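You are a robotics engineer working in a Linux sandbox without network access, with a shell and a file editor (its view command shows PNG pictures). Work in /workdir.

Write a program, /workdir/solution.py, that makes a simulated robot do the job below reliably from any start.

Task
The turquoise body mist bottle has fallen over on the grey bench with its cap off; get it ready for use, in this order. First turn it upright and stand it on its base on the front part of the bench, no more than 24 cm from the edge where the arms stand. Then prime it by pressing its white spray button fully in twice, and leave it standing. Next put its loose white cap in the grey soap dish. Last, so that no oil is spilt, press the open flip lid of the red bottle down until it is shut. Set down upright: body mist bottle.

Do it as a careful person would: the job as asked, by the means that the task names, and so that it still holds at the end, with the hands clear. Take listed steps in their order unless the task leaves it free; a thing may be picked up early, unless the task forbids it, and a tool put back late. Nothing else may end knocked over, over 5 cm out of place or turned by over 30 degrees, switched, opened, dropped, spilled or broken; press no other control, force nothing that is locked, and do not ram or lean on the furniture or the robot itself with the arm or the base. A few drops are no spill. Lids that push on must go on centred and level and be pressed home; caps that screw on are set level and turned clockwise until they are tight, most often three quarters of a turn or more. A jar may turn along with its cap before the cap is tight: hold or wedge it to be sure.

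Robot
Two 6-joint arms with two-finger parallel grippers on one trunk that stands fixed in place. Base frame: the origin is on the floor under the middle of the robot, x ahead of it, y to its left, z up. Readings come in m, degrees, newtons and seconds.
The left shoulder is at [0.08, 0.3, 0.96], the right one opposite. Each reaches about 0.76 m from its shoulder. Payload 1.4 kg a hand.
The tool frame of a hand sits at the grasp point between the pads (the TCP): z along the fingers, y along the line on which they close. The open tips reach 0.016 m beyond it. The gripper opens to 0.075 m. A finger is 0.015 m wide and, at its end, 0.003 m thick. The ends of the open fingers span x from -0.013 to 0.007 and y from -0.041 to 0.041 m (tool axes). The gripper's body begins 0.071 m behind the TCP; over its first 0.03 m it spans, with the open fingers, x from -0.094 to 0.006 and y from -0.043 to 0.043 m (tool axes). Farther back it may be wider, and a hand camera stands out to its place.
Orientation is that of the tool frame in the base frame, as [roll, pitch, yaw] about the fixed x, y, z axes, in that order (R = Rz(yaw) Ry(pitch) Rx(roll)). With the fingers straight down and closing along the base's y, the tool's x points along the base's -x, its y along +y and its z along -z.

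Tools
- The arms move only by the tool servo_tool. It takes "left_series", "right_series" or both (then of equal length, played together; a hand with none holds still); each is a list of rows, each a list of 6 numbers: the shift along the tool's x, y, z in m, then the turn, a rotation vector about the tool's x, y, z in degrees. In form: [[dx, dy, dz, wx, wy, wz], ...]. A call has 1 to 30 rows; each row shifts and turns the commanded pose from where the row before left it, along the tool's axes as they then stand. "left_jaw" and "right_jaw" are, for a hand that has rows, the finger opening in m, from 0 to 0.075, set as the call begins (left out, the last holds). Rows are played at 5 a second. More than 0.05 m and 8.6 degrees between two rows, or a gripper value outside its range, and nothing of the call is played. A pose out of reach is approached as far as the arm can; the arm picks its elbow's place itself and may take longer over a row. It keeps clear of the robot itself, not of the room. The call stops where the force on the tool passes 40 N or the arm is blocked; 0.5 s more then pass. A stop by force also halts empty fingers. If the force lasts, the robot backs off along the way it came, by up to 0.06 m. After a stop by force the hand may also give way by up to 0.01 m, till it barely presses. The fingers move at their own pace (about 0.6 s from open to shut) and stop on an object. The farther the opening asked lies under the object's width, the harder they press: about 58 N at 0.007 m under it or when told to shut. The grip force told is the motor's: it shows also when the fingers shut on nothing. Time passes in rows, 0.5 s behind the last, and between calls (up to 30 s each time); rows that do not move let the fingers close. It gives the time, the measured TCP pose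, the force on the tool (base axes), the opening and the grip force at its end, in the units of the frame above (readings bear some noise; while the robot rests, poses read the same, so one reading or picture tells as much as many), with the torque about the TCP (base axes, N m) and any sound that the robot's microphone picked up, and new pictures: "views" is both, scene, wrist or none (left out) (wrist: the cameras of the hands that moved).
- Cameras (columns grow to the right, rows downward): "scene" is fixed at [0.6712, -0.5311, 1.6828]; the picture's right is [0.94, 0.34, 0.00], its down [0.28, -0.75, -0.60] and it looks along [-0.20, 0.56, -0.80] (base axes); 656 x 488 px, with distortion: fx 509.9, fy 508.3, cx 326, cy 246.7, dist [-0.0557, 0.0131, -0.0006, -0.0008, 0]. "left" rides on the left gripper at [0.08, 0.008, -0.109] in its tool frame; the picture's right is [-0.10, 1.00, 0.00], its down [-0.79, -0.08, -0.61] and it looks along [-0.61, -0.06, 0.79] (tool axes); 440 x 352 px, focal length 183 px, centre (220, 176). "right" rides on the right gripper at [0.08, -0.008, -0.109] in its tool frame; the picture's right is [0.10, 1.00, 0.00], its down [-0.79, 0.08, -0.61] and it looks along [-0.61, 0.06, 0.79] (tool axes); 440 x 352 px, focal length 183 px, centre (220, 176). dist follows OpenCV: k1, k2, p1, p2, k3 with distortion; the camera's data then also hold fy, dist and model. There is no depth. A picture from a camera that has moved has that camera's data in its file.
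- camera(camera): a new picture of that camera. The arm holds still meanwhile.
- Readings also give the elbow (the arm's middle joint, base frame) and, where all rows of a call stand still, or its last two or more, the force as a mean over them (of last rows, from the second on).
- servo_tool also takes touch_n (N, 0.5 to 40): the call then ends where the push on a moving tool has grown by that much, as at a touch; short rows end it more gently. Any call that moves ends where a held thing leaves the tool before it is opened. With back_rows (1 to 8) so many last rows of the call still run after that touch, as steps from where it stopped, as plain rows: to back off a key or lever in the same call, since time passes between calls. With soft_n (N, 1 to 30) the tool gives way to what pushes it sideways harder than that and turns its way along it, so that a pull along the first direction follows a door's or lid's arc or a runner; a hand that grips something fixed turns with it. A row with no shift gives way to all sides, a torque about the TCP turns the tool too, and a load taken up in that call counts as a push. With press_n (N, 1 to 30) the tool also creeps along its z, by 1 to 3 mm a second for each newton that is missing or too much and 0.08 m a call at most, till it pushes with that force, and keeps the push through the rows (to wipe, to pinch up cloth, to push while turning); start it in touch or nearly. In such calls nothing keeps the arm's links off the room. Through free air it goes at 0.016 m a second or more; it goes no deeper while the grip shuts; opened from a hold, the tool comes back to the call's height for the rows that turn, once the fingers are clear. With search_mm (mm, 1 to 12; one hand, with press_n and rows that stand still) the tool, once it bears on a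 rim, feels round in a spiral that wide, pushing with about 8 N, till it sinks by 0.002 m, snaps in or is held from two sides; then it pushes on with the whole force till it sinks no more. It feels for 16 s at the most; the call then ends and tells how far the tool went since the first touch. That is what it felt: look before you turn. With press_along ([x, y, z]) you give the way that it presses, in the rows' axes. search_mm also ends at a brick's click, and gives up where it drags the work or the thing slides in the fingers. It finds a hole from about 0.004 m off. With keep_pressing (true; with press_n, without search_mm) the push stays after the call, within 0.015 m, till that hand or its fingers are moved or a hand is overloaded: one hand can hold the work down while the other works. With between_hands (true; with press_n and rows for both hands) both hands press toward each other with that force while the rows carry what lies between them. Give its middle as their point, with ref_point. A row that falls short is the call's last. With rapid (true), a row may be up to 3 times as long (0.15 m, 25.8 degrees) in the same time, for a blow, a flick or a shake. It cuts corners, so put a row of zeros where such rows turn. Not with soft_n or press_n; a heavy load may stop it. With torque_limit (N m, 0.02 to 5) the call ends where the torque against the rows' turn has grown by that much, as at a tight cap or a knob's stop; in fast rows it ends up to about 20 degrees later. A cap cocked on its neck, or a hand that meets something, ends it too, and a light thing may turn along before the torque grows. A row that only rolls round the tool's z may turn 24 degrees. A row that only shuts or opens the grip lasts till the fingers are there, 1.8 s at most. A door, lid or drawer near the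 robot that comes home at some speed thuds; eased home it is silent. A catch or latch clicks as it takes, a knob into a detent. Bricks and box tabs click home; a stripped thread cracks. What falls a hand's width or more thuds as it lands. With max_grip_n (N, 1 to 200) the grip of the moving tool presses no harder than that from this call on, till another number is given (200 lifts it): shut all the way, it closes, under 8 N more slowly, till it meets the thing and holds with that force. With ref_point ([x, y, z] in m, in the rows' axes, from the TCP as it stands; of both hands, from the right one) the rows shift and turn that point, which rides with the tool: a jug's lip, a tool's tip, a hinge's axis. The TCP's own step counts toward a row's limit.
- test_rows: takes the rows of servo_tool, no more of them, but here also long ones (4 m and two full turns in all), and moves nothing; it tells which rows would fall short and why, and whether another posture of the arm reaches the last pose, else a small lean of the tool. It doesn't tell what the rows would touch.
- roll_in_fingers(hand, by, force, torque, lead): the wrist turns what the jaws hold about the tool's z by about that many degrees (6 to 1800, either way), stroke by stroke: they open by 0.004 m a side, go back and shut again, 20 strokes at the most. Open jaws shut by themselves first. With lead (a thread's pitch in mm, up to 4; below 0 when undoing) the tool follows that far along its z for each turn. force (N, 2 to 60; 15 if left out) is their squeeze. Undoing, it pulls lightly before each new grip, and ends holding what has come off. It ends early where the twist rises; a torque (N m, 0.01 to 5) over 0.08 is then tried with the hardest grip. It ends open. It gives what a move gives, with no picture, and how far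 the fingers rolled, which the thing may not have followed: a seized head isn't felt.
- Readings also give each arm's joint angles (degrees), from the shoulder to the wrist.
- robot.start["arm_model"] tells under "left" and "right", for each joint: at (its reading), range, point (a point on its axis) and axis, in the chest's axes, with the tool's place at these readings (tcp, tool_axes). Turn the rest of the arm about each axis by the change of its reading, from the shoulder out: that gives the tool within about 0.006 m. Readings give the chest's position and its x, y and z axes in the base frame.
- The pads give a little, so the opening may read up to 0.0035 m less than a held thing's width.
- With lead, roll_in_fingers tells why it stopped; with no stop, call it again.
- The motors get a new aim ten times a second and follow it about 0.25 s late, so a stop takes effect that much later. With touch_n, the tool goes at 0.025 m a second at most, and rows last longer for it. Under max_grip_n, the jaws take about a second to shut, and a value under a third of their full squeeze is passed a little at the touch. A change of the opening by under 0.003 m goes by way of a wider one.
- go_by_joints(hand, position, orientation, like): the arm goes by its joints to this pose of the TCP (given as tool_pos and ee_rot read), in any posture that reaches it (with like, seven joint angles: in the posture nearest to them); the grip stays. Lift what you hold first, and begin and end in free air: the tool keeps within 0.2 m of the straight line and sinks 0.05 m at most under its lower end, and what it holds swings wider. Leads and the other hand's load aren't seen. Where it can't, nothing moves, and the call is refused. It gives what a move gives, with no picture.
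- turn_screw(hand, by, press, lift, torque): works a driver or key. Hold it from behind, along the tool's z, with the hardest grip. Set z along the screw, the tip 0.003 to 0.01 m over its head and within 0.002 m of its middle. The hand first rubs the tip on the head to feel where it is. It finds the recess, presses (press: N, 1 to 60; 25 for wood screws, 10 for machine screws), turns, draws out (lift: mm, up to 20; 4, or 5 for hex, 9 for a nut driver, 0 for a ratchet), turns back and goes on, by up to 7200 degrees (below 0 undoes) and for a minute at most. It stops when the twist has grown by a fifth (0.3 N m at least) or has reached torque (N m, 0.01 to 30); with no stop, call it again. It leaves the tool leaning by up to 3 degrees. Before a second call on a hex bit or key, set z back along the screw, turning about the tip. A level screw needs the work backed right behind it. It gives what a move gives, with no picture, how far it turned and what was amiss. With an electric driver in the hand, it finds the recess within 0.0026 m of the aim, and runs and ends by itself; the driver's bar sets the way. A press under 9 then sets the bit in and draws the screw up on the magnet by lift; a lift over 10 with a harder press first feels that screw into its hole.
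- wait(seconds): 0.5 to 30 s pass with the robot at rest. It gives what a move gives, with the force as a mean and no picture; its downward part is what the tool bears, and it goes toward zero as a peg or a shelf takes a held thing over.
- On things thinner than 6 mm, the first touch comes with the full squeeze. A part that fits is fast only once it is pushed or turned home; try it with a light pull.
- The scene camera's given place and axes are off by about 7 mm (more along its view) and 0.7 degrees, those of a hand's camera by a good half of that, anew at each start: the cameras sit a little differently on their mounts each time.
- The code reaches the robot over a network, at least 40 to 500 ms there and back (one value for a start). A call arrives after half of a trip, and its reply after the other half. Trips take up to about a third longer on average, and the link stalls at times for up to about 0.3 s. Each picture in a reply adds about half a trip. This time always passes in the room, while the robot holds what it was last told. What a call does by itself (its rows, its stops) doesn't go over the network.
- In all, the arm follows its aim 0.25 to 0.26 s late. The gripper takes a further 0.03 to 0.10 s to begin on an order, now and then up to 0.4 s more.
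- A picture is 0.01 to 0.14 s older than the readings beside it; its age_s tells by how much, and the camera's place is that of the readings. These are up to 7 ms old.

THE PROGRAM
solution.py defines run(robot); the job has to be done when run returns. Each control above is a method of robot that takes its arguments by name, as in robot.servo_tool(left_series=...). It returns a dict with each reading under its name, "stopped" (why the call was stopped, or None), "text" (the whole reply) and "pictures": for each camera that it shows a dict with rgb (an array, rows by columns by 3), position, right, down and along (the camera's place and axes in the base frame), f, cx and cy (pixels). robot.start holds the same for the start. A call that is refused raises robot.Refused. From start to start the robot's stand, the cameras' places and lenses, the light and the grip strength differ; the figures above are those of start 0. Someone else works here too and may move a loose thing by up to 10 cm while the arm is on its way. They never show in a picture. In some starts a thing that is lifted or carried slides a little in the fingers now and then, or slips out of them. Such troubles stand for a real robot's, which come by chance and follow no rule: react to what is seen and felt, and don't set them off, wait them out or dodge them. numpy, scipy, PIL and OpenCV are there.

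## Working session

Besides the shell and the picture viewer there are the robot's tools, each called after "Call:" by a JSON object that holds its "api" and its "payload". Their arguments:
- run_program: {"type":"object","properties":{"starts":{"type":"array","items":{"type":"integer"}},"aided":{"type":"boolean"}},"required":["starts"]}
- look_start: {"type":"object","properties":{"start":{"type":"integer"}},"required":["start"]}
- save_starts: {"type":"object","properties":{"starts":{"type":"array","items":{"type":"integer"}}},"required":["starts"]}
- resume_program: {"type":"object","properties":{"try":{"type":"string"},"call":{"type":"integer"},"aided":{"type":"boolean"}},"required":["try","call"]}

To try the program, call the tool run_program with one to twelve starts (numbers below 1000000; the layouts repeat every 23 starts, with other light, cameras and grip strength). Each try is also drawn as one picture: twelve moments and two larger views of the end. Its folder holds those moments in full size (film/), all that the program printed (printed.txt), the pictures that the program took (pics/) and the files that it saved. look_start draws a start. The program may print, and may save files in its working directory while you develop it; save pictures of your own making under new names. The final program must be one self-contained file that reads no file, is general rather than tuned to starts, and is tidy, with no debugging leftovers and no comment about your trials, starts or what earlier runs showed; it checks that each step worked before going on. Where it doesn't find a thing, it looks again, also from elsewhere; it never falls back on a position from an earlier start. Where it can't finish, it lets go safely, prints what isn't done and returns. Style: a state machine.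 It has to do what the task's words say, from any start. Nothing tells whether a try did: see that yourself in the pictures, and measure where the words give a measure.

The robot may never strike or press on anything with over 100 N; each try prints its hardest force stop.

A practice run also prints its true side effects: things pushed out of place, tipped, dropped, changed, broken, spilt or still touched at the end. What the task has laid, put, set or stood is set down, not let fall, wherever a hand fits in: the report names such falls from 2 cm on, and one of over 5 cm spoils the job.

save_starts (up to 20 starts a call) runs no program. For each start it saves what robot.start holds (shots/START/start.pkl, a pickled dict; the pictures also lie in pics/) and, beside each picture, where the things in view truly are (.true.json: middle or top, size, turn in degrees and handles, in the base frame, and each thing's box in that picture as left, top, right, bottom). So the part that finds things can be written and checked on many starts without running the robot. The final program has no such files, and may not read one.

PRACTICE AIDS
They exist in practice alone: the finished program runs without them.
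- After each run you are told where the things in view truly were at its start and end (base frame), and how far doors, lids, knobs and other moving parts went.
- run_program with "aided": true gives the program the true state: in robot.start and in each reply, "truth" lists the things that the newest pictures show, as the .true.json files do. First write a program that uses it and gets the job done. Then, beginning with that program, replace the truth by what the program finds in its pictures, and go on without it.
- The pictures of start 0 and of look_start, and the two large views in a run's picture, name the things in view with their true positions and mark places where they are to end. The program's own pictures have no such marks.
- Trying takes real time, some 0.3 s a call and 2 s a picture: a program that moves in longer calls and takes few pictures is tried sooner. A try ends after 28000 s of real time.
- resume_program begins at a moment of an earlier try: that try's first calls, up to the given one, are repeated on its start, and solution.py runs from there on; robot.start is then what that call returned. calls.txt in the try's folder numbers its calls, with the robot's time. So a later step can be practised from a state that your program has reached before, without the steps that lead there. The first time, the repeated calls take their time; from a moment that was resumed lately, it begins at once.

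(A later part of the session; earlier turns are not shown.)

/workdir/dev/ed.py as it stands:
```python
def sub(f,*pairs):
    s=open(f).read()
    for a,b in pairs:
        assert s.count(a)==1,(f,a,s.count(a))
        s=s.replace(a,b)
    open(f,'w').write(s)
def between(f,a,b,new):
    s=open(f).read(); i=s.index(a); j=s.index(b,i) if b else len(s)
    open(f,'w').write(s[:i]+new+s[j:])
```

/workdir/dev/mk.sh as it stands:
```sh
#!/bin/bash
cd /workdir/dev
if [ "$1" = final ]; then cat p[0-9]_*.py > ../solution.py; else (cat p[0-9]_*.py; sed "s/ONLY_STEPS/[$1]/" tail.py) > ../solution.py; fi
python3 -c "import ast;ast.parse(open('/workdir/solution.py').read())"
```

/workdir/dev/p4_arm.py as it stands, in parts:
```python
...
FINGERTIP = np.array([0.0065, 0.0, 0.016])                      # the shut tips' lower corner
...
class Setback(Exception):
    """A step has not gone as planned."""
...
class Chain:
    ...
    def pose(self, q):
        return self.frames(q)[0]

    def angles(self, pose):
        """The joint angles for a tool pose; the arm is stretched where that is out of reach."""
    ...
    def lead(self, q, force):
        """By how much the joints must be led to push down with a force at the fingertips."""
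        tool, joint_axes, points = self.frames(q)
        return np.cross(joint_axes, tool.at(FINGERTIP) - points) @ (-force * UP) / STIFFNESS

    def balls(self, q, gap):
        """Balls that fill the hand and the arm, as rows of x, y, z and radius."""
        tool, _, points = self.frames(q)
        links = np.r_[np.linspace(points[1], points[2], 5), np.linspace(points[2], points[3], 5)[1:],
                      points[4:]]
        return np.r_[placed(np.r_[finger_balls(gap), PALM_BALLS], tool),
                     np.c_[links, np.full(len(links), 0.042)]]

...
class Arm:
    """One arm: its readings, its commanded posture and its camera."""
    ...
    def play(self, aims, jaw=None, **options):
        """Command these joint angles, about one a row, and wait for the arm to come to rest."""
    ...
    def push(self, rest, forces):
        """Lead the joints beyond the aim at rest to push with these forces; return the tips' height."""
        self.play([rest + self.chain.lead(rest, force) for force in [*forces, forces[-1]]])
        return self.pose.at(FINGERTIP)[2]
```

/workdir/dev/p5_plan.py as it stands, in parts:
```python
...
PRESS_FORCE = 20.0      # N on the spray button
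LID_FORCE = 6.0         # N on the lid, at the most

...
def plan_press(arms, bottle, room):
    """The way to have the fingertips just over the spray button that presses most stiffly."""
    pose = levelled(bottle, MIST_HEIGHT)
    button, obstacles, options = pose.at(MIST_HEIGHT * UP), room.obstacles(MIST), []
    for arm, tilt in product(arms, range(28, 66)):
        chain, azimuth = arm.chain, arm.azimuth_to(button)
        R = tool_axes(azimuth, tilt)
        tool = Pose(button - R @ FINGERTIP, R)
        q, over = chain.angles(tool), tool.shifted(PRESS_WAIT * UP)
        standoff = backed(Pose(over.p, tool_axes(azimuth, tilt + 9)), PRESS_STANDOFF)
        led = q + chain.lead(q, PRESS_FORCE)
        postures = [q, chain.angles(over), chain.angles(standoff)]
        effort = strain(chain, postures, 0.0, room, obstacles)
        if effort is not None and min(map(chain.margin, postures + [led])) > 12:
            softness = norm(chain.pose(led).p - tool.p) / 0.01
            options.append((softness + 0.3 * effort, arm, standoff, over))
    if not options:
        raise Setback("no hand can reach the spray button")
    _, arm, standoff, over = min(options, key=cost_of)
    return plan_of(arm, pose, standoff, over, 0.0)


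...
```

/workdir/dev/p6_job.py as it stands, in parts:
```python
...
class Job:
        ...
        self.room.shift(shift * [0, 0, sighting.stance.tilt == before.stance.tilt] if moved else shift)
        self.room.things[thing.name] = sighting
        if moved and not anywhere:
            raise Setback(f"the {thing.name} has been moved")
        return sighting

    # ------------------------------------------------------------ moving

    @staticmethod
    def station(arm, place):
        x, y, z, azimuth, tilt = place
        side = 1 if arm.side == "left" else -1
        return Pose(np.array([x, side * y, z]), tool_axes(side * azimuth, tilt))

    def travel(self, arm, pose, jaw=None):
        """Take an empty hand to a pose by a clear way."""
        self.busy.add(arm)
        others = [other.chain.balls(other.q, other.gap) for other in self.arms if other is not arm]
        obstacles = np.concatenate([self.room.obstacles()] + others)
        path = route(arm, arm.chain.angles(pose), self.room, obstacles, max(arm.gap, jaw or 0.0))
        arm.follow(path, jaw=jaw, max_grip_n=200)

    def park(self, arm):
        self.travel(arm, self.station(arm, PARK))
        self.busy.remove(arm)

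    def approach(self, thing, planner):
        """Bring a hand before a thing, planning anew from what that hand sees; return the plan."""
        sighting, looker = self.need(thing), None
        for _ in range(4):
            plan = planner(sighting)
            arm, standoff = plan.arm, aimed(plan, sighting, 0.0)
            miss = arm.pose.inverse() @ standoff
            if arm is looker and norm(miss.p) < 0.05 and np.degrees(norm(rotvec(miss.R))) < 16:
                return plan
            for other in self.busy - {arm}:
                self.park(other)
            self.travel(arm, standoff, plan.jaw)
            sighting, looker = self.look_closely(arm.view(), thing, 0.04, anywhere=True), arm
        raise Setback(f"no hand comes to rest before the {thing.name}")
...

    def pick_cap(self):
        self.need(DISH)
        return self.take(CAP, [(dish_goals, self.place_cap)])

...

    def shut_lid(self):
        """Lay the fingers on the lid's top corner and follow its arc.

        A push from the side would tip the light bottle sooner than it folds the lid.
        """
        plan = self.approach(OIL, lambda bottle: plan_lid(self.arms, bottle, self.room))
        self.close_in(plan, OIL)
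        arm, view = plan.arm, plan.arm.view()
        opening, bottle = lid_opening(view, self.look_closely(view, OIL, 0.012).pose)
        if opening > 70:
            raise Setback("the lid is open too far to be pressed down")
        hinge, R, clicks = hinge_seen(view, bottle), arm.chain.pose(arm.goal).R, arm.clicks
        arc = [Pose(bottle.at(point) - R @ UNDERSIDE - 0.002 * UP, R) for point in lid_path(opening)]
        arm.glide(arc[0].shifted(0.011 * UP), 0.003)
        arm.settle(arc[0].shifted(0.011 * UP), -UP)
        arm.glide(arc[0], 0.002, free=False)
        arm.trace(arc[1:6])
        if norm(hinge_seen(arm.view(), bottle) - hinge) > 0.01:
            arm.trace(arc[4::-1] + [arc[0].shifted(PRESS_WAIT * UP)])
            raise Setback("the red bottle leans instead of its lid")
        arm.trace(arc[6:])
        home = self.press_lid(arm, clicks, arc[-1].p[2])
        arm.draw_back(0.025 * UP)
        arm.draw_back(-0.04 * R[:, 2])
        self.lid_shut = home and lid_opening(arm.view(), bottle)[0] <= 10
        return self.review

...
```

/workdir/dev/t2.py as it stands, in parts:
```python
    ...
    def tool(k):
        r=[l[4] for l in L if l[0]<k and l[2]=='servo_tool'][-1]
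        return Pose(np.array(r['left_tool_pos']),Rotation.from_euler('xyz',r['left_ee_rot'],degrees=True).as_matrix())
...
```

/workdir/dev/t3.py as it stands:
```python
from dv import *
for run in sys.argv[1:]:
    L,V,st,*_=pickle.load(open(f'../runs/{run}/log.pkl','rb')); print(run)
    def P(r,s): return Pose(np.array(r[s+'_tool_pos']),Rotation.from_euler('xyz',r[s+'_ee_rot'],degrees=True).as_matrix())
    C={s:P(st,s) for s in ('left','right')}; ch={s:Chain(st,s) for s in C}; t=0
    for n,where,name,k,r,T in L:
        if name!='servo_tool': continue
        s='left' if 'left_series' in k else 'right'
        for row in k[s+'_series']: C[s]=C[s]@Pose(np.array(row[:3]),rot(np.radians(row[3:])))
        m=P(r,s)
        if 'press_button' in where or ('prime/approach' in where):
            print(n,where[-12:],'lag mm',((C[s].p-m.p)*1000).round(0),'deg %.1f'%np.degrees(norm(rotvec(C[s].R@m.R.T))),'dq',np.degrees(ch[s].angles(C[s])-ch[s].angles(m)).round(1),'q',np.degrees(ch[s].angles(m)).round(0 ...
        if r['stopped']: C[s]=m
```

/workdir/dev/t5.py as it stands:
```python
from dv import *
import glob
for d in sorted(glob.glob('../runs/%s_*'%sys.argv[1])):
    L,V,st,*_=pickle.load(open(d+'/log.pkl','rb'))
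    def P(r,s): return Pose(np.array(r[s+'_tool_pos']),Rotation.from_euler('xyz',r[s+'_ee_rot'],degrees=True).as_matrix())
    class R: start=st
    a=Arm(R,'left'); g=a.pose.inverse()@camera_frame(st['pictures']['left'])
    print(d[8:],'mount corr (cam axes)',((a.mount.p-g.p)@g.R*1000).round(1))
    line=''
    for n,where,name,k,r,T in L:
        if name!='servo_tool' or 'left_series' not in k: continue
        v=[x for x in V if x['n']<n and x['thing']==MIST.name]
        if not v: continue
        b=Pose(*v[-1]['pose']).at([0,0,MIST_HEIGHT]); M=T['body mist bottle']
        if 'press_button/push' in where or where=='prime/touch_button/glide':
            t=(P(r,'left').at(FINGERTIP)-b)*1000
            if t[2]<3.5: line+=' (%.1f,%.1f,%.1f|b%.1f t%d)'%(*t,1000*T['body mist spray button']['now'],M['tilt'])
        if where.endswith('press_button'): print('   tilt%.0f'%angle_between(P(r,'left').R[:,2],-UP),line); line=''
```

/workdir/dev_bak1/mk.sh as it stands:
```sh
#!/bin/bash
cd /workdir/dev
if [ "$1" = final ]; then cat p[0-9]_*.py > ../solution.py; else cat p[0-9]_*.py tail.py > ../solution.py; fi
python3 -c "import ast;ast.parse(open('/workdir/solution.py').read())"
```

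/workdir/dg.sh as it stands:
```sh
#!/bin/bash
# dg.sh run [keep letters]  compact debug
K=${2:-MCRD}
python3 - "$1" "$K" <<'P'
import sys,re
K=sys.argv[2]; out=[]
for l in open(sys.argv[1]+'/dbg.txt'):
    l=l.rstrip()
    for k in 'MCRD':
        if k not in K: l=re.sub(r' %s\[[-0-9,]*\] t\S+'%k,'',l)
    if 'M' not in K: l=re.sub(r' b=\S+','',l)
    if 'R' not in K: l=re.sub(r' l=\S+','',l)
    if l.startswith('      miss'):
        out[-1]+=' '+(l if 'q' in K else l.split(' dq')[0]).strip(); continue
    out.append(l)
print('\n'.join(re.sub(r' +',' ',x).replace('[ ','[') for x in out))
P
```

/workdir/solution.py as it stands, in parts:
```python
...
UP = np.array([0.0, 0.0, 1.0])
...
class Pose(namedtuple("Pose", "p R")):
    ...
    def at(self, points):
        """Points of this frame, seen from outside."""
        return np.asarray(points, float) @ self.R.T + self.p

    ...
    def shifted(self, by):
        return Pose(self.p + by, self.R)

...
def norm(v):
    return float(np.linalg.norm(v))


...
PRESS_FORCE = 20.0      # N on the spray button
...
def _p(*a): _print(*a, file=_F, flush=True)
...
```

```bash
cd /workdir; ./sm.py 020; cd dev; sed -i "s/glob.glob('..\/runs\/01\[48\]_\*'))+\['..\/runs\/017_start1'\]/glob.glob('..\/runs\/%s_*'%sys.argv[1]))/; s/where=='prime\/glide'/where=='prime\/touch_button\/glide'/" t5.py; python3 t5.py 020; cd ..; ./dg.sh runs/020_start3 M | grep -v "search [rsc]" | sed -n 10,32p | cut -c1-170
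```

```text
020_start3 body  rel t6->t0 d[-7, -5, -2]; spray rel t2->t5 d[4, -2, -1] | cap-dish [10, -3, 28] | btn 0.3 3.4c 4.7 | 0.2 3.4c 4.6 | mt 3 | lid 60 39 32 -0c -0 -0 rt 3 | minsup 0.52
020_start4 body  rel t4->t0 d[5, -1, -1]; spray rel t1->t5 d[2, -2, 0] | cap-dish [8, -3, 28] | btn 0.0 3.8c 5.0 | -0.0 2.3 4.1c 4.7 | mt 0 | lid 60 60 19 -0c -0 -0 rt 1 | minsup 0.50
020_start7 body  rel t1->t0 d[0, -2, 0]; spray rel t1->t4 d[2, 0, -1] | cap-dish [10, 0, 27] | btn 0.2 3.2c 4.1 | 0.9 2.8c 4.5 | mt 2 | lid 51 50 48 26 -0c -0 rt 1 | minsup 0.43
020_start3 mount corr (cam axes) [0.6 1.5 6.1]
   tilt36  (0.5,0.1,1.0|b-0.0 t0) (-0.7,0.6,-1.3|b0.3 t0) (-6.5,0.6,-6.3|b3.4 t2) (-9.9,0.1,-8.8|b4.7 t3)
   tilt36  (1.7,-0.1,1.6|b-0.0 t0) (-0.7,-0.9,-1.3|b0.2 t0) (-5.4,-0.3,-5.8|b3.4 t2) (-9.1,-0.2,-8.2|b4.6 t3)
020_start4 mount corr (cam axes) [-0.4 -9.  -2.1]
   tilt36  (0.5,-0.1,-0.7|b-0.0 t0) (-0.5,-0.4,-2.0|b0.0 t0) (-1.5,0.0,-6.7|b3.8 t0) (-2.3,0.1,-8.8|b5.0 t0)
   tilt37  (0.4,-0.1,-0.5|b-0.0 t0) (-1.2,-0.0,-3.0|b-0.0 t0) (-2.3,-0.0,-6.4|b2.3 t0) (-3.3,0.1,-9.1|b4.1 t0) (-3.0,0.2,-9.4|b4.7 t0)
020_start7 mount corr (cam axes) [ 1.2 -1.7 -5.2]
   tilt40  (-0.0,-0.9,0.1|b-0.0 t0) (-1.6,-0.8,-2.5|b0.2 t0) (-5.4,-1.0,-7.0|b3.2 t1) (-6.2,-0.9,-9.3|b4.1 t1)
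   tilt41  (0.9,0.5,0.4|b-0.0 t0) (-0.3,1.2,-2.5|b0.9 t0) (-6.0,0.2,-6.4|b2.8 t2) (-5.3,-0.5,-9.0|b4.5 t1)
 12 t28 pick_mist/take/grip l n6 [560.4 174.8 889.1] g44.0 | M[549,179,872] t90 b=-0.0
 13 t30 pick_mist/take/glide l n8 [555.7 176.4 903.9] g44.0 | M[544,181,886] t88 b=-0.0 miss [-4.7 1.6 -10.2]
 14 t37 stand_mist/set_mist_down/carry l n30 [535.4 238.9 968.1] g44.0 | M[540,227,966] t26 b=-0.0
 15 t40 stand_mist/set_mist_down/carry l n14 [540.5 268.4 983.5] g0.0 stopped in row 10 (left hand): the held thing left the tool; the commanded pose is now the measured 
!! stand_mist: the left arm was stopped: stopped in row 10 (left hand): the held thing left the tool; the commanded pose is now the measured one
 17 t42 recover l n5 [540.8 269.1 983.2] g0.0 | M[547,173,872] t90 b=-0.0
 18 t45 recover/draw_back l n12 [529.2 300.3 1033.1] g0.0 | M[547,173,872] t90 b=-0.0 miss [1.7 1. 2.3]
 19 t51 review/park/travel l n26 [343.8 330.1 934.1] g0.0 | M[547,173,872] t90 b=-0.0 miss [3.8 0.1 4.1]
 search body mist bottle st1 sup0.85 seen1.00 p[550. 258. 871.] tilt89.8 az-99 err[-10. 4.9 -0.7]
 21 t60 pick_mist/take/approach/travel l n23 [508.3 147.2 953.6] g74.8 | M[547,173,872] t90 b=-0.0 miss [-0.2 0.2 2.6]
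 track body mist bottle st1 sup0.83 seen0.95 p[564. 238. 876.] tilt87.9 az-102 err[0.2 -14.1 7.3]
 23 t66 pick_mist/take/close_in/glide l n6 [519.7 132.5 952. ] g74.8 | M[547,173,872] t90 b=-0.0 miss [-0.6 -0.5 0.9]
 24 t69 pick_mist/take/close_in/glide l n10 [535. 147.4 916.9] g74.8 | M[547,173,872] t90 b=-0.0 miss [0.9 -1.6 0.3]
 track body mist bottle st1 sup0.85 seen0.63 p[562. 242. 877.] tilt88.7 az-101 err[-0.7 -10. 6.4]
 26 t72 pick_mist/take/close_in/glide l n10 [547.1 168.3 882.1] g74.8 | M[547,173,872] t90 b=-0.0 miss [0.1 -0.7 0.9]
 27 t74 pick_mist/take/grip l n6 [547.4 168.8 881.1] g44.2 | M[549,173,872] t90 b=-0.0
 28 t76 pick_mist/take/glide l n8 [544.5 169.9 895.7] g44.2 | M[546,173,885] t90 b=-0.0 miss [-2.9 1.1 -10.4]
 29 t82 stand_mist/set_mist_down/carry l n27 [538.5 309.1 962.8] g43.7 | M[542,303,961] t7 b=-0.0 miss [0.1 4.2 -5.1]
 held body mist bottle st1 sup0.80 seen0.23 p[539. 306. 888.] tilt2.1 az82 err[-3.1 5.5 7.7]
 slid [-0.4 -0.6 -0.7] swung 1.9
 31 t85 stand_mist/set_mist_down/lower_onto/glide l n7 [537.8 305.9 954.9] g43.7 | M[542,301,953] t6 b=-0.0 miss [-0.6 1. 0. ]
 32 t87 stand_mist/set_mist_down/lower_onto/lower/glide l n5 [537. 306.4 948.2] g43.7 | M[541,301,946] t7 b=-0.0 miss [-0.8 0.5 -1.7]
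 33 t88 stand_mist/set_mist_down/lower_onto/lower/glide l n5 [537.2 306.6 946.2] g43.7 | M[541,301,944] t6 b=-0.0 miss [-0.6 0.7 1.3]
```

```bash
cd /workdir/dev; python3 - <<'E'
from ed import *
between('p6_job.py','    @staticmethod\n    def press_button','    def pick_cap','''    @staticmethod
    def press_button(arm):
        """Press the button under the fingertips until it clicks, then on to the end of its travel.

        The hand's drift is taken back after each push, so that the bottle does not lean. The full
        force rises and falls within one call, as a call that ends so hard counts as blocked.
        """
        rest, aim, clicks, start = arm.aim, arm.aim, arm.clicks, arm.pose.at(FINGERTIP)
        try:
            for before, force in ((0.0, 6.0), (6.0, 11.0), (11.0, 13.5)):
                drift = arm.push(aim, np.linspace(before, force, 4)[1:]) - start
                if norm(drift) > 0.018:
                    raise Setback("the fingers missed the spray button")
                aim = arm.chain.angles(arm.chain.pose(aim).shifted(drift * [-0.7, -0.7, 0]))
                if arm.clicks > clicks:
                    break
            stroke = np.array([0.7, 0.8, 0.9, 1.0, 1.0, 1.0, 1.0, 0.87, 0.75, 0.66])
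            depth = (start - arm.push(aim, PRESS_FORCE * stroke))[2]
            if arm.clicks == clicks or not 0.005 < depth < 0.022:
                raise Setback("the spray button did not go fully in")
        finally:
            arm.play([rest])

''')
sub('p4_arm.py',("return the tips' height.","return where the tips are."),("        return self.pose.at(FINGERTIP)[2]\n","        return self.pose.at(FINGERTIP)\n"))
E
cat > x_peak.py <<'E'

_push = Arm.push
def _peak(self, rest, forces):
    if len(forces) == 10:
        try: _push(self, rest, forces[:6])
        except Setback as e: _p('PEAK stop')
        return self.pose.at(FINGERTIP) - 0.008 * UP
    return _push(self, rest, forces)
Arm.push = _peak
E
./mk.sh 0,1; cat x_peak.py >> ../solution.py
```

```text
(no output)
```

Call:
{"api": "run_program", "payload": {"starts": [7], "aided": true}}

```text
start 7: the program ran to its end; ended at 173 s after 75 calls; force stops 0; side effects: none; picture: runs/021_start7/film.png
truly, at the start (base frame, m): body mist bottle middle [0.599, 0.23, 0.872], turned -90.0 degrees; bench front top [0.648, 0.0, 0.85], turned -180.0 degrees; body mist spray button middle [0.506, 0.23, 0.872], slid to -0.0 (shut 0.0, open 0.005); spray cap middle [0.62, -0.11, 0.874], turned -180.0 degrees; soap dish middle [0.72, -0.2, 0.862], turned -180.0 degrees; hair oil flip lid middle [0.72, 0.003, 1.031], turned to 60.0 degrees (shut 0.0, open 150.0); soap sliver middle [0.72, -0.2, 0.863], turned -174.0 degrees; hair oil bottle middle [0.72, -0.01, 0.932], turned 0.0 degrees
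truly, at the end (base frame, m): body mist bottle middle [0.593, 0.271, 0.931], turned 10.0 degrees; bench front top [0.648, 0.0, 0.85], turned -180.0 degrees; body mist spray button middle [0.593, 0.271, 1.024], slid to -0.0 (shut 0.0, open 0.005); spray cap middle [0.62, -0.11, 0.874], turned -180.0 degrees; soap dish middle [0.72, -0.2, 0.862], turned -180.0 degrees; hair oil flip lid middle [0.72, 0.003, 1.031], turned to 60.0 degrees (shut 0.0, open 150.0); soap sliver middle [0.72, -0.2, 0.863], turned -174.0 degrees
truly, parts that move: body mist spray button slides from 0 (shut) to 5 (open) mm: -0 at the start, -0 to 5 on the way, -0 at the end; hair oil flip lid turns from 0 (shut) to 150 (open) degrees: 60 at the start, 60 to 60 on the way, 60 at the end; top bench drawer slides from 0 (shut) to 475 (open) mm: -0 at the start, -0 to -0 on the way, -0 at the end; second bench drawer slides from 0 (shut) to 475 (open) mm: 0 at the start, 0 to 0 on the way, 0 at the end
prime: the spray button did not go fully in
The job is done.
```

```bash
cd /workdir; ./dg.sh runs/021_start7 M | grep -i "press_button\|PEAK\|!!" | sed 's/prime\/press_button//; s/the commanded pose is now the measured one//' | cut -c1-200; cd dev; python3 t3.py 021_start7 | grep push | cut -c1-200
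```

```text
 44 t107 /_peak/push l n4 [585.4 269.7 1050.5] g0.0 | M[593,271,931] t0 b=0.0
 45 t108 /_peak/push l n4 [580.8 270.2 1046.2] g0.0 click | M[591,271,932] t2 b=0.0026
 46 t110 /_peak/push l n7 [582.4 269.9 1040.1] g0.0 | M[592,271,931] t1 b=0.005
 47 t112  l n6 [588.6 270.2 1052.8] g0.0 | M[594,271,931] t0 b=-0.0
 52 t122 /_peak/push l n4 [588.5 270.1 1049.4] g0.0 | M[594,271,931] t0 b=0.0009
 53 t123 /_peak/push l n4 [583.8 269.8 1046. ] g0.0 click | M[592,271,931] t1 b=0.0028
 54 t125 /_peak/push l n7 [585.7 269.1 1038.6] g0.0 | M[593,271,931] t0 b=0.005
 55 t127  l n6 [588.7 269.2 1052.6] g0.0 | M[594,271,931] t0 b=-0.0
!! prime: the spray button did not go fully in
 68 t157 /_peak/push l n4 [588.7 269. 1049.5] g0.0 | M[593,271,931] t0 b=0.0005
 69 t159 /_peak/push l n4 [584.4 269.1 1046. ] g0.0 click | M[591,271,931] t2 b=0.0028
 70 t161 /_peak/push l n7 [586.8 269.5 1039.4] g0.0 | M[593,271,931] t0 b=0.005
 71 t163  l n6 [591.7 268.9 1052.2] g0.0 | M[595,271,931] t1 b=-0.0
!! The job is done.
44 n/_peak/push lag mm [-16.   0. -29.] deg 6.6 dq [0.1 1.2 2.2 3.3 0.1 0. ] q [ 3. 35. 48. 57. 90.  0.] F [1.9, 1.2, 5.8] 0.0 
45 n/_peak/push lag mm [-27.   1. -53.] deg 12.0 dq [ 0.1  3.4  2.6  6.   0.  -0. ] q [ 3. 35. 48. 59. 90.  0.] F [-1.5, 0.3, 7.5] 0.0026 
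46 n/_peak/push lag mm [-59.   3. -91.] deg 22.9 dq [ 0.1  6.3  4.9 11.7  0.2  0. ] q [ 3. 38. 45. 61. 90.  0.] F [-3.7, 1.3, 14.3] 0.005 
52 n/_peak/push lag mm [-19.   0. -30.] deg 7.1 dq [ 0.1  1.1  2.2  3.9 -0.  -0. ] q [ 3. 35. 49. 56. 90.  1.] F [5.4, -0.5, 8.8] 0.0009 
53 n/_peak/push lag mm [-31.   1. -54.] deg 12.7 dq [ 0.   3.1  3.   6.6 -0.1 -0.1] q [ 3. 35. 49. 57. 90.  1.] F [1.2, 0.1, 8.9] 0.0028 
54 n/_peak/push lag mm [-64.   4. -91.] deg 24.0 dq [-0.   6.4  4.2 13.4 -0.  -0.1] q [ 3. 37. 48. 58. 90.  1.] F [0.9, 0.5, 16.5] 0.005 
68 n/_peak/push lag mm [-18.   0. -31.] deg 7.4 dq [-0.   1.8  1.2  4.4 -0.3 -0. ] q [ 3. 35. 48. 57. 90.  0.] F [-1.6, -0.8, 2.8] 0.0005 
69 n/_peak/push lag mm [-29.   1. -55.] deg 12.9 dq [-0.   3.8  1.9  7.1 -0.2 -0. ] q [ 3. 36. 48. 58. 90.  0.] F [0.2, -0.2, 8.8] 0.0028 
70 n/_peak/push lag mm [-62.   3. -92.] deg 23.9 dq [ 0.1  6.6  4.3 13.   0.2 -0. ] q [ 3. 38. 46. 60. 90.  0.] F [-1.2, 0.5, 15.8] 0.005 
```

```bash
cd /workdir/dev; python3 - <<'E'
from ed import *
sub('p6_job.py',('''            stroke = np.array([0.7, 0.8, 0.9, 1.0, 1.0, 1.0, 1.0, 0.87, 0.75, 0.66])
            depth = (start - arm.push(aim, PRESS_FORCE * stroke))[2]
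''','''            last = min(PRESS_FORCE, MOST_LEAD / arm.chain.give(aim))
            stroke = np.interp(range(1, 11), (0, 4, 7, 10), (force, PRESS_FORCE, PRESS_FORCE, last))
            depth = (start - arm.push(aim, stroke))[2]
'''),('''The full
        force rises and falls within one call, as a call that ends so hard counts as blocked.
''','''
'''),('does not lean. \n','does not lean.\n'))
sub('p5_plan.py',('LID_FORCE = 6.0 ','MOST_LEAD = 0.1         # a call that ends with the arm led farther counts as blocked\nLID_FORCE = 6.0 '),
('''            softness = norm(chain.pose(led).p - tool.p) / 0.01
            options.append((softness + 0.3 * effort, arm, standoff, over))''','''            options.append((2000 * chain.give(q) + 0.3 * effort, arm, standoff, over))'''))
sub('p4_arm.py',('    def balls(self, q, gap):','''    def give(self, q):
        """How far the tool must be led for each newton of such a push."""
        return norm(self.pose(q + self.lead(q, 1.0)).p - self.pose(q).p)

    def balls(self, q, gap):'''))
E
cd ..; for s in 7 3; do ./dg.sh runs/020_start$s R | awk '/shut_lid/{f=1} f' | grep -v "search [bsc]" | sed 's/shut_lid//; s/ g[0-9.]* //' | head -24| cut -c1-150; done; grep "track soap" runs/020*/dbg.txt
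```

```text
 82 t208 /approach/travel l n30 [643.1 129.7 1060.9]| R[720,-10,932] t0 l=60.0
 83 t211 /approach/travel l n14 [669.9 54.1 1073.9]| R[720,-10,932] t0 l=60.0 miss [0.8 1.8 -1.2]
 track red bottle st2 sup0.71 seen0.61 p[724. -14. 860.] tilt0.9 az3 err[3. -4.7 9.7]
 85 t215 /close_in/glide l n9 [672.9 21.1 1085.1]| R[720,-10,932] t0 l=60.0 miss [0.5 3.2 0.6]
 86 t218 /close_in/glide l n8 [697.1 6.8 1084.6]| R[720,-10,932] t0 l=60.0 miss [0.4 0.5 2.5]
 track red bottle st2 sup0.63 seen0.55 p[723. -17. 860.] tilt0.7 az4 err[1.9 -6.5 9.5]
 88 t221 /close_in/glide l n9 [720.4 -4.4 1081.6]| R[720,-10,932] t0 l=60.0 miss [1. -0.2 2.3]
 track red bottle st2 sup0.60 seen0.54 p[724. -16. 860.] tilt2.0 az2 err[1. -5.9 9.4]
 opening 60 corner [716.6 -4.6 1055.2]
 hinge [716.7 1.2 1023.6]
 90 t224 /glide l n7 [717.8 -4.9 1063.8]| R[720,-10,932] t0 l=50.7 miss [1.4 -0.5 -8.5]
 91 t227 /settle l n12 [716.9 -4. 1069.6]| R[720,-10,932] t0 l=50.7 miss [0.5 0.4 -2.7]
 92 t230 /settle l n12 [716.1 -4.9 1075.6]| R[720,-10,932] t0 l=50.7 miss [-0.3 -0.5 3.3]
 93 t233 /settle l n12 [716.3 -4.4 1072. ]| R[720,-10,932] t0 l=50.7 miss [-0.1 0. -0.3]
 94 t236 /glide l n10 [716.1 -4.4 1063. ]| R[720,-10,932] t0 l=50.2 miss [-0.3 0. 1.7]
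 95 t239 /trace l n9 [716.6 -15.3 1063.2]| R[720,-10,932] t0 l=48.2 miss [-0.3 1.9 6.8]
 hinge [716.6 0.1 1023.8]
 97 t242 /trace l n11 [717.1 -27.9 1053.9]| R[720,-8,932] t1 l=26.4 miss [-0.7 1.3 12.3]
 98 t244 /press_lid/push l n4 [717.2 -27.7 1044. ]click | R[720,-12,932] t1 l=-0.0
 99 t246 /press_lid/push l n5 [716.9 -28.1 1044.4]| R[720,-10,932] t0 l=-0.0
100 t248 /draw_back l n9 [717. -26.4 1077.8]| R[720,-10,932] t0 l=-0.0 miss [0.2 1.7 8.5]
101 t251 /draw_back l n13 [678.2 -8.6 1073. ]| R[720,-10,932] t0 l=-0.0 miss [-2.7 0.8 -8.3]
 opening 0 corner [718.1 -27. 1037.7]
103 t259 review/park/travel l n30 [469.4 281.5 937.6]| R[720,-10,932] t0 l=-0.0
 88 t214 /approach/travel l n30 [544.9 155.5 1018.5]| R[670,-60,932] t0 l=60.0
 89 t218 /approach/travel l n16 [620.1 -5.7 1080. ]| R[670,-60,932] t0 l=60.0 miss [0.8 1.2 -0.3]
 track red bottle st2 sup0.74 seen0.64 p[676. -71. 880.] tilt4.2 az4 err[-0.1 -9.6 29.4]
 91 t222 /close_in/glide l n7 [619.9 -21.2 1103.9]| R[670,-60,932] t0 l=60.0 miss [1.1 -1.2 0.5]
 92 t224 /close_in/glide l n8 [638.6 -38. 1106.9]| R[670,-60,932] t0 l=60.0 miss [-0.3 -0.2 5.9]
 track red bottle st2 sup0.57 seen0.52 p[677. -75. 880.] tilt4.5 az6 err[1.7 -12.1 28.8]
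 94 t226 /close_in/glide l n5 [641. -38.5 1103.8]| R[670,-60,932] t0 l=60.0 miss [0.9 0.1 3.7]
 95 t228 /close_in/glide l n8 [660.7 -55.2 1097.7]| R[670,-60,932] t0 l=60.0 miss [-0.2 0.4 -0. ]
 track red bottle st2 sup0.58 seen0.52 p[675. -73. 878.] tilt3.8 az5 err[-0.4 -10.5 26.9]
 opening 60 corner [661.5 -56.2 1072.1]
 hinge [662.9 -52. 1040.7]
 97 t231 /glide l n7 [661.8 -56. 1088.8]| R[670,-60,932] t0 l=60.0 miss [0.5 -0. -0.4]
 98 t234 /glide l n10 [662.3 -57.5 1077.2]| R[670,-56,932] t3 l=39.4 miss [1. -1.5 -1. ]
 99 t236 /trace l n9 [662.8 -68.5 1074.1]| R[670,-60,932] t0 l=31.9 miss [0.2 0.4 0.5]
 hinge [660.9 -52.4 1041.2]
101 t239 /trace l n11 [664.6 -82.3 1060.3]click | R[670,-60,932] t0 l=-0.0 miss [0.1 -1.1 1.1]
102 t240 /press_lid/push l n4 [664.9 -83.3 1060.1]| R[670,-60,932] t0 l=-0.0
103 t242 /press_lid/push l n5 [664.8 -82.9 1060.6]| R[670,-60,932] t0 l=-0.0
104 t244 /draw_back l n8 [664.8 -83.5 1085.3]| R[670,-60,932] t0 l=-0.0 miss [-0. -0.6 -0.3]
105 t247 /draw_back l n11 [634.3 -59.9 1081.2]| R[670,-60,932] t0 l=-0.0 miss [0.4 -1.6 -7.6]
 opening 0 corner [665.7 -78.7 1057.5]
107 t254 review/park/travel l n30 [463.3 272.4 976.5]| R[670,-60,932] t0 l=-0.0
108 t258 review/park/travel l n17 [340. 330.2 930.8]| R[670,-60,932] t0 l=-0.0 miss [0. 0.2 0.8]
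 search red bottle st0 sup0.68 seen1.00 p[665. -56. 850.] tilt0.2 az2 err[-4.9 3.9 -0.6]
runs/020_start3/dbg.txt:    track soap dish st0 sup0.52 seen0.96 p[ 675. -246.  849.] tilt2.9 az0 err[ 5.2  3.  -1.3]
runs/020_start4/dbg.txt:    track soap dish st0 sup0.50 seen1.00 p[ 728. -206.  840.] tilt2.7 az2 err[  7.7  -5.4 -10.3]
runs/020_start7/dbg.txt:    track soap dish st0 sup0.43 seen1.00 p[ 735. -194.  855.] tilt2.0 az-1 err[14.6  5.8  4.6]
```

```bash
cd /workdir; ls; ls dev; wc -l dev/p*.py; cat dev/mk.sh; cat dev/tail.py
```

```text
crops.py
dev
dev_bak1
dg.sh
mont.py
pics
pr.sh
runs
shots
sm.py
solution.py
start0
tmp
a1.py
a2.py
a3.py
a4.py
c1.py
c2.py
c3.py
c4.py
dv.py
e1.py
e2.py
e3.py
e4.py
e5.py
e6.py
ed.py
exp_base.py
f1.py
f2.py
g1.py
g2.py
g3.py
g4.py
h1.py
h2.py
h3.py
j1.py
j2.py
k1.py
k2.py
k3.py
kin.py
mk.sh
model.py
p0_head.py
p1_geo.py
p2_view.py
p3_things.py
p4_arm.py
p5_plan.py
p6_job.py
shape.json
t1.py
t10.py
t11.py
t2.py
t3.py
t4.py
t5.py
t6.py
t7.py
t8.py
t9.py
tail.py
v1.py
v2.py
v3.py
v4.py
v5.py
x_aim.py
x_block.py
x_peak.py
x_press.py
   17 dev/p0_head.py
   84 dev/p1_geo.py
  325 dev/p2_view.py
  220 dev/p3_things.py
  296 dev/p4_arm.py
  359 dev/p5_plan.py
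  416 dev/p6_job.py
 1717 total
#!/bin/bash
cd /workdir/dev
if [ "$1" = final ]; then cat p[0-9]_*.py > ../solution.py; else (cat p[0-9]_*.py; sed "s/ONLY_STEPS/[$1]/" tail.py) > ../solution.py; fi
python3 -c "import ast;ast.parse(open('/workdir/solution.py').read())"


# ---- dev only
import pickle as _pk, time as _tm
np.set_printoptions(precision=4, suppress=True, linewidth=200)
_F = open('dbg.txt', 'w'); _print = print
def _p(*a): _print(*a, file=_F, flush=True)
def print(*a): _print(*a); _p('!!', *a)
_LOG = []; _T = {}; _VIEWS = []
_N = {MIST.name: 'body mist bottle', CAP.name: 'spray cap', DISH.name: 'soap dish', OIL.name: 'hair oil bottle'}
def _truth(r):
    for t in r.get('truth') or []: _T[t['name']] = t
def _brief():
    o = ''
    for k, n in (('M', 'body mist bottle'), ('C', 'spray cap'), ('R', 'hair oil bottle'), ('D', 'soap dish')):
        if n in _T: o += ' %s%s t%s' % (k, [round(1000 * x) for x in _T[n]['centre']], _T[n].get('tilt'))
    for k, n in (('b', 'body mist spray button'), ('l', 'hair oil flip lid')):
        if n in _T: o += ' %s=%s' % (k, _T[n].get('now'))
    return o.replace(', ', ',')
class _Proxy:
    def __init__(s, r): s.r = r; s.start = r.start; s.Refused = r.Refused; s.n = 0; _truth(r.start)
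    def __getattr__(s, name):
        def call(**k):
            import sys
            f = sys._getframe(1); chain = []
            while f and f.f_code.co_name != '_run': chain.append(f.f_code.co_name); f = f.f_back
            r = getattr(s.r, name)(**k); s.n += 1; _truth(r)
            where = '/'.join([c for c in chain[::-1] if c not in ('play', 'follow', 'w', 'run')])
            _LOG.append((s.n, where, name, k, {a: b for a, b in r.items() if a != 'pictures'}, dict(_T)))
            if name == 'servo_tool':
                side = 'left' if 'left_series' in k else 'right'
                _p('%3d t%.0f %s %s n%d %s g%.1f %s %s|%s' % (s.n, r['t'], where, side[0], len(k[side + '_series']), np.round(np.array(r[side + '_tool_pos']) * 1000, 1), 1000 * r[side + '_finger_gap'], r.get('heard') or '', r['stopped'] or '', _brief()))
            elif name == 'camera': _P[0] = (s.n, r['pictures']); _PICS[s.n] = r['pictures']
            return r
        return call
_P = [None]; _PICS = {}
def _say(tag, s):
    t = _T.get(_N[s.thing.name]); e = ''
    if t:
        c = s.pose.at([0, 0, {MIST.name: .081, CAP.name: .0245, DISH.name: .012, OIL.name: .0815}[s.thing.name]]); e = np.round((c - t['centre']) * 1000, 1)
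    _p('    %s %s st%d sup%.2f seen%.2f p%s tilt%.1f az%.0f err%s' % (tag, s.thing.name, [x is s.stance for x in s.thing.stances].index(True), s.support, s.seen, np.round(s.pose.p * 1000), angle_between(s.pose.R[:, 2], UP), azimuth_of(s.pose.R[:, 2 if s.stance.tilt else 0]), e))
def _rec(tag, view, s, before=None):
    _VIEWS.append(dict(tag=tag, n=_P[0][0], pic=list(_P[0][1].values())[0], frame=tuple(view.frame), free=view.free, thing=s.thing.name, stance=[x is s.stance for x in s.thing.stances].index(True), pose=tuple(s.pose), sup=s.support, before=before and tuple(before.pose), truth=dict(_T)))
_track, _held, _search, _follow = track, track_held, search, Arm.follow
def track(view, s, reach):
    o = _track(view, s, reach); _say('track', o); _rec('track', view, o, s); return o
def track_held(view, s, tool):
    o = _held(view, s, tool); _say('held', o); _rec('held', view, o, s)
    _p('      slid', np.round((tool.local(o.pose.p) - tool.local(s.pose.p)) * 1000, 1), 'swung %.1f' % angle_between(o.pose.R[:, 2], s.pose.R[:, 2])); return o
def search(view, thing, loose=False):
    o = _search(view, thing, loose)
    if o: _say('search', o[0]); _rec('search', view, o[0])
    return o
def w(self, path, free=True, **k):
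    _follow(self, path, free, **k)
    _p('      miss', np.round((self.pose.p - self.chain.pose(path[-1]).p) * 1000, 1), 'dq', np.round(np.degrees(self.q - path[-1]), 2), 'bias', np.round(np.degrees(self.bias), 2))
Arm.follow = w
_lo, _hs = lid_opening, hinge_seen
def lid_opening(view, b):
    o = _lo(view, b); _p('    opening', o[0], 'corner', np.round(o[1].at(lid_corner(o[0])) * 1000, 1)); return o
def hinge_seen(view, p):
    o = _hs(view, p); _p('    hinge', np.round(o * 1000, 1)); _rec('hinge', view, Sighting(OIL, OIL.stances[0], p.shifted(o - p.at(HINGE)), 0, 0)); return o
_ONLY = ONLY_STEPS
if _ONLY:
    _steps = Job.steps
    Job.steps = lambda s: [x for i, x in enumerate(_steps(s)) if i in _ONLY]
_run0 = run
def _run(robot):
    try: _run0(_Proxy(robot))
    finally: _pk.dump((_LOG, _VIEWS, robot.start, _PICS), open('log.pkl', 'wb')); _p('cpu', _tm.process_time())
run = _run
```

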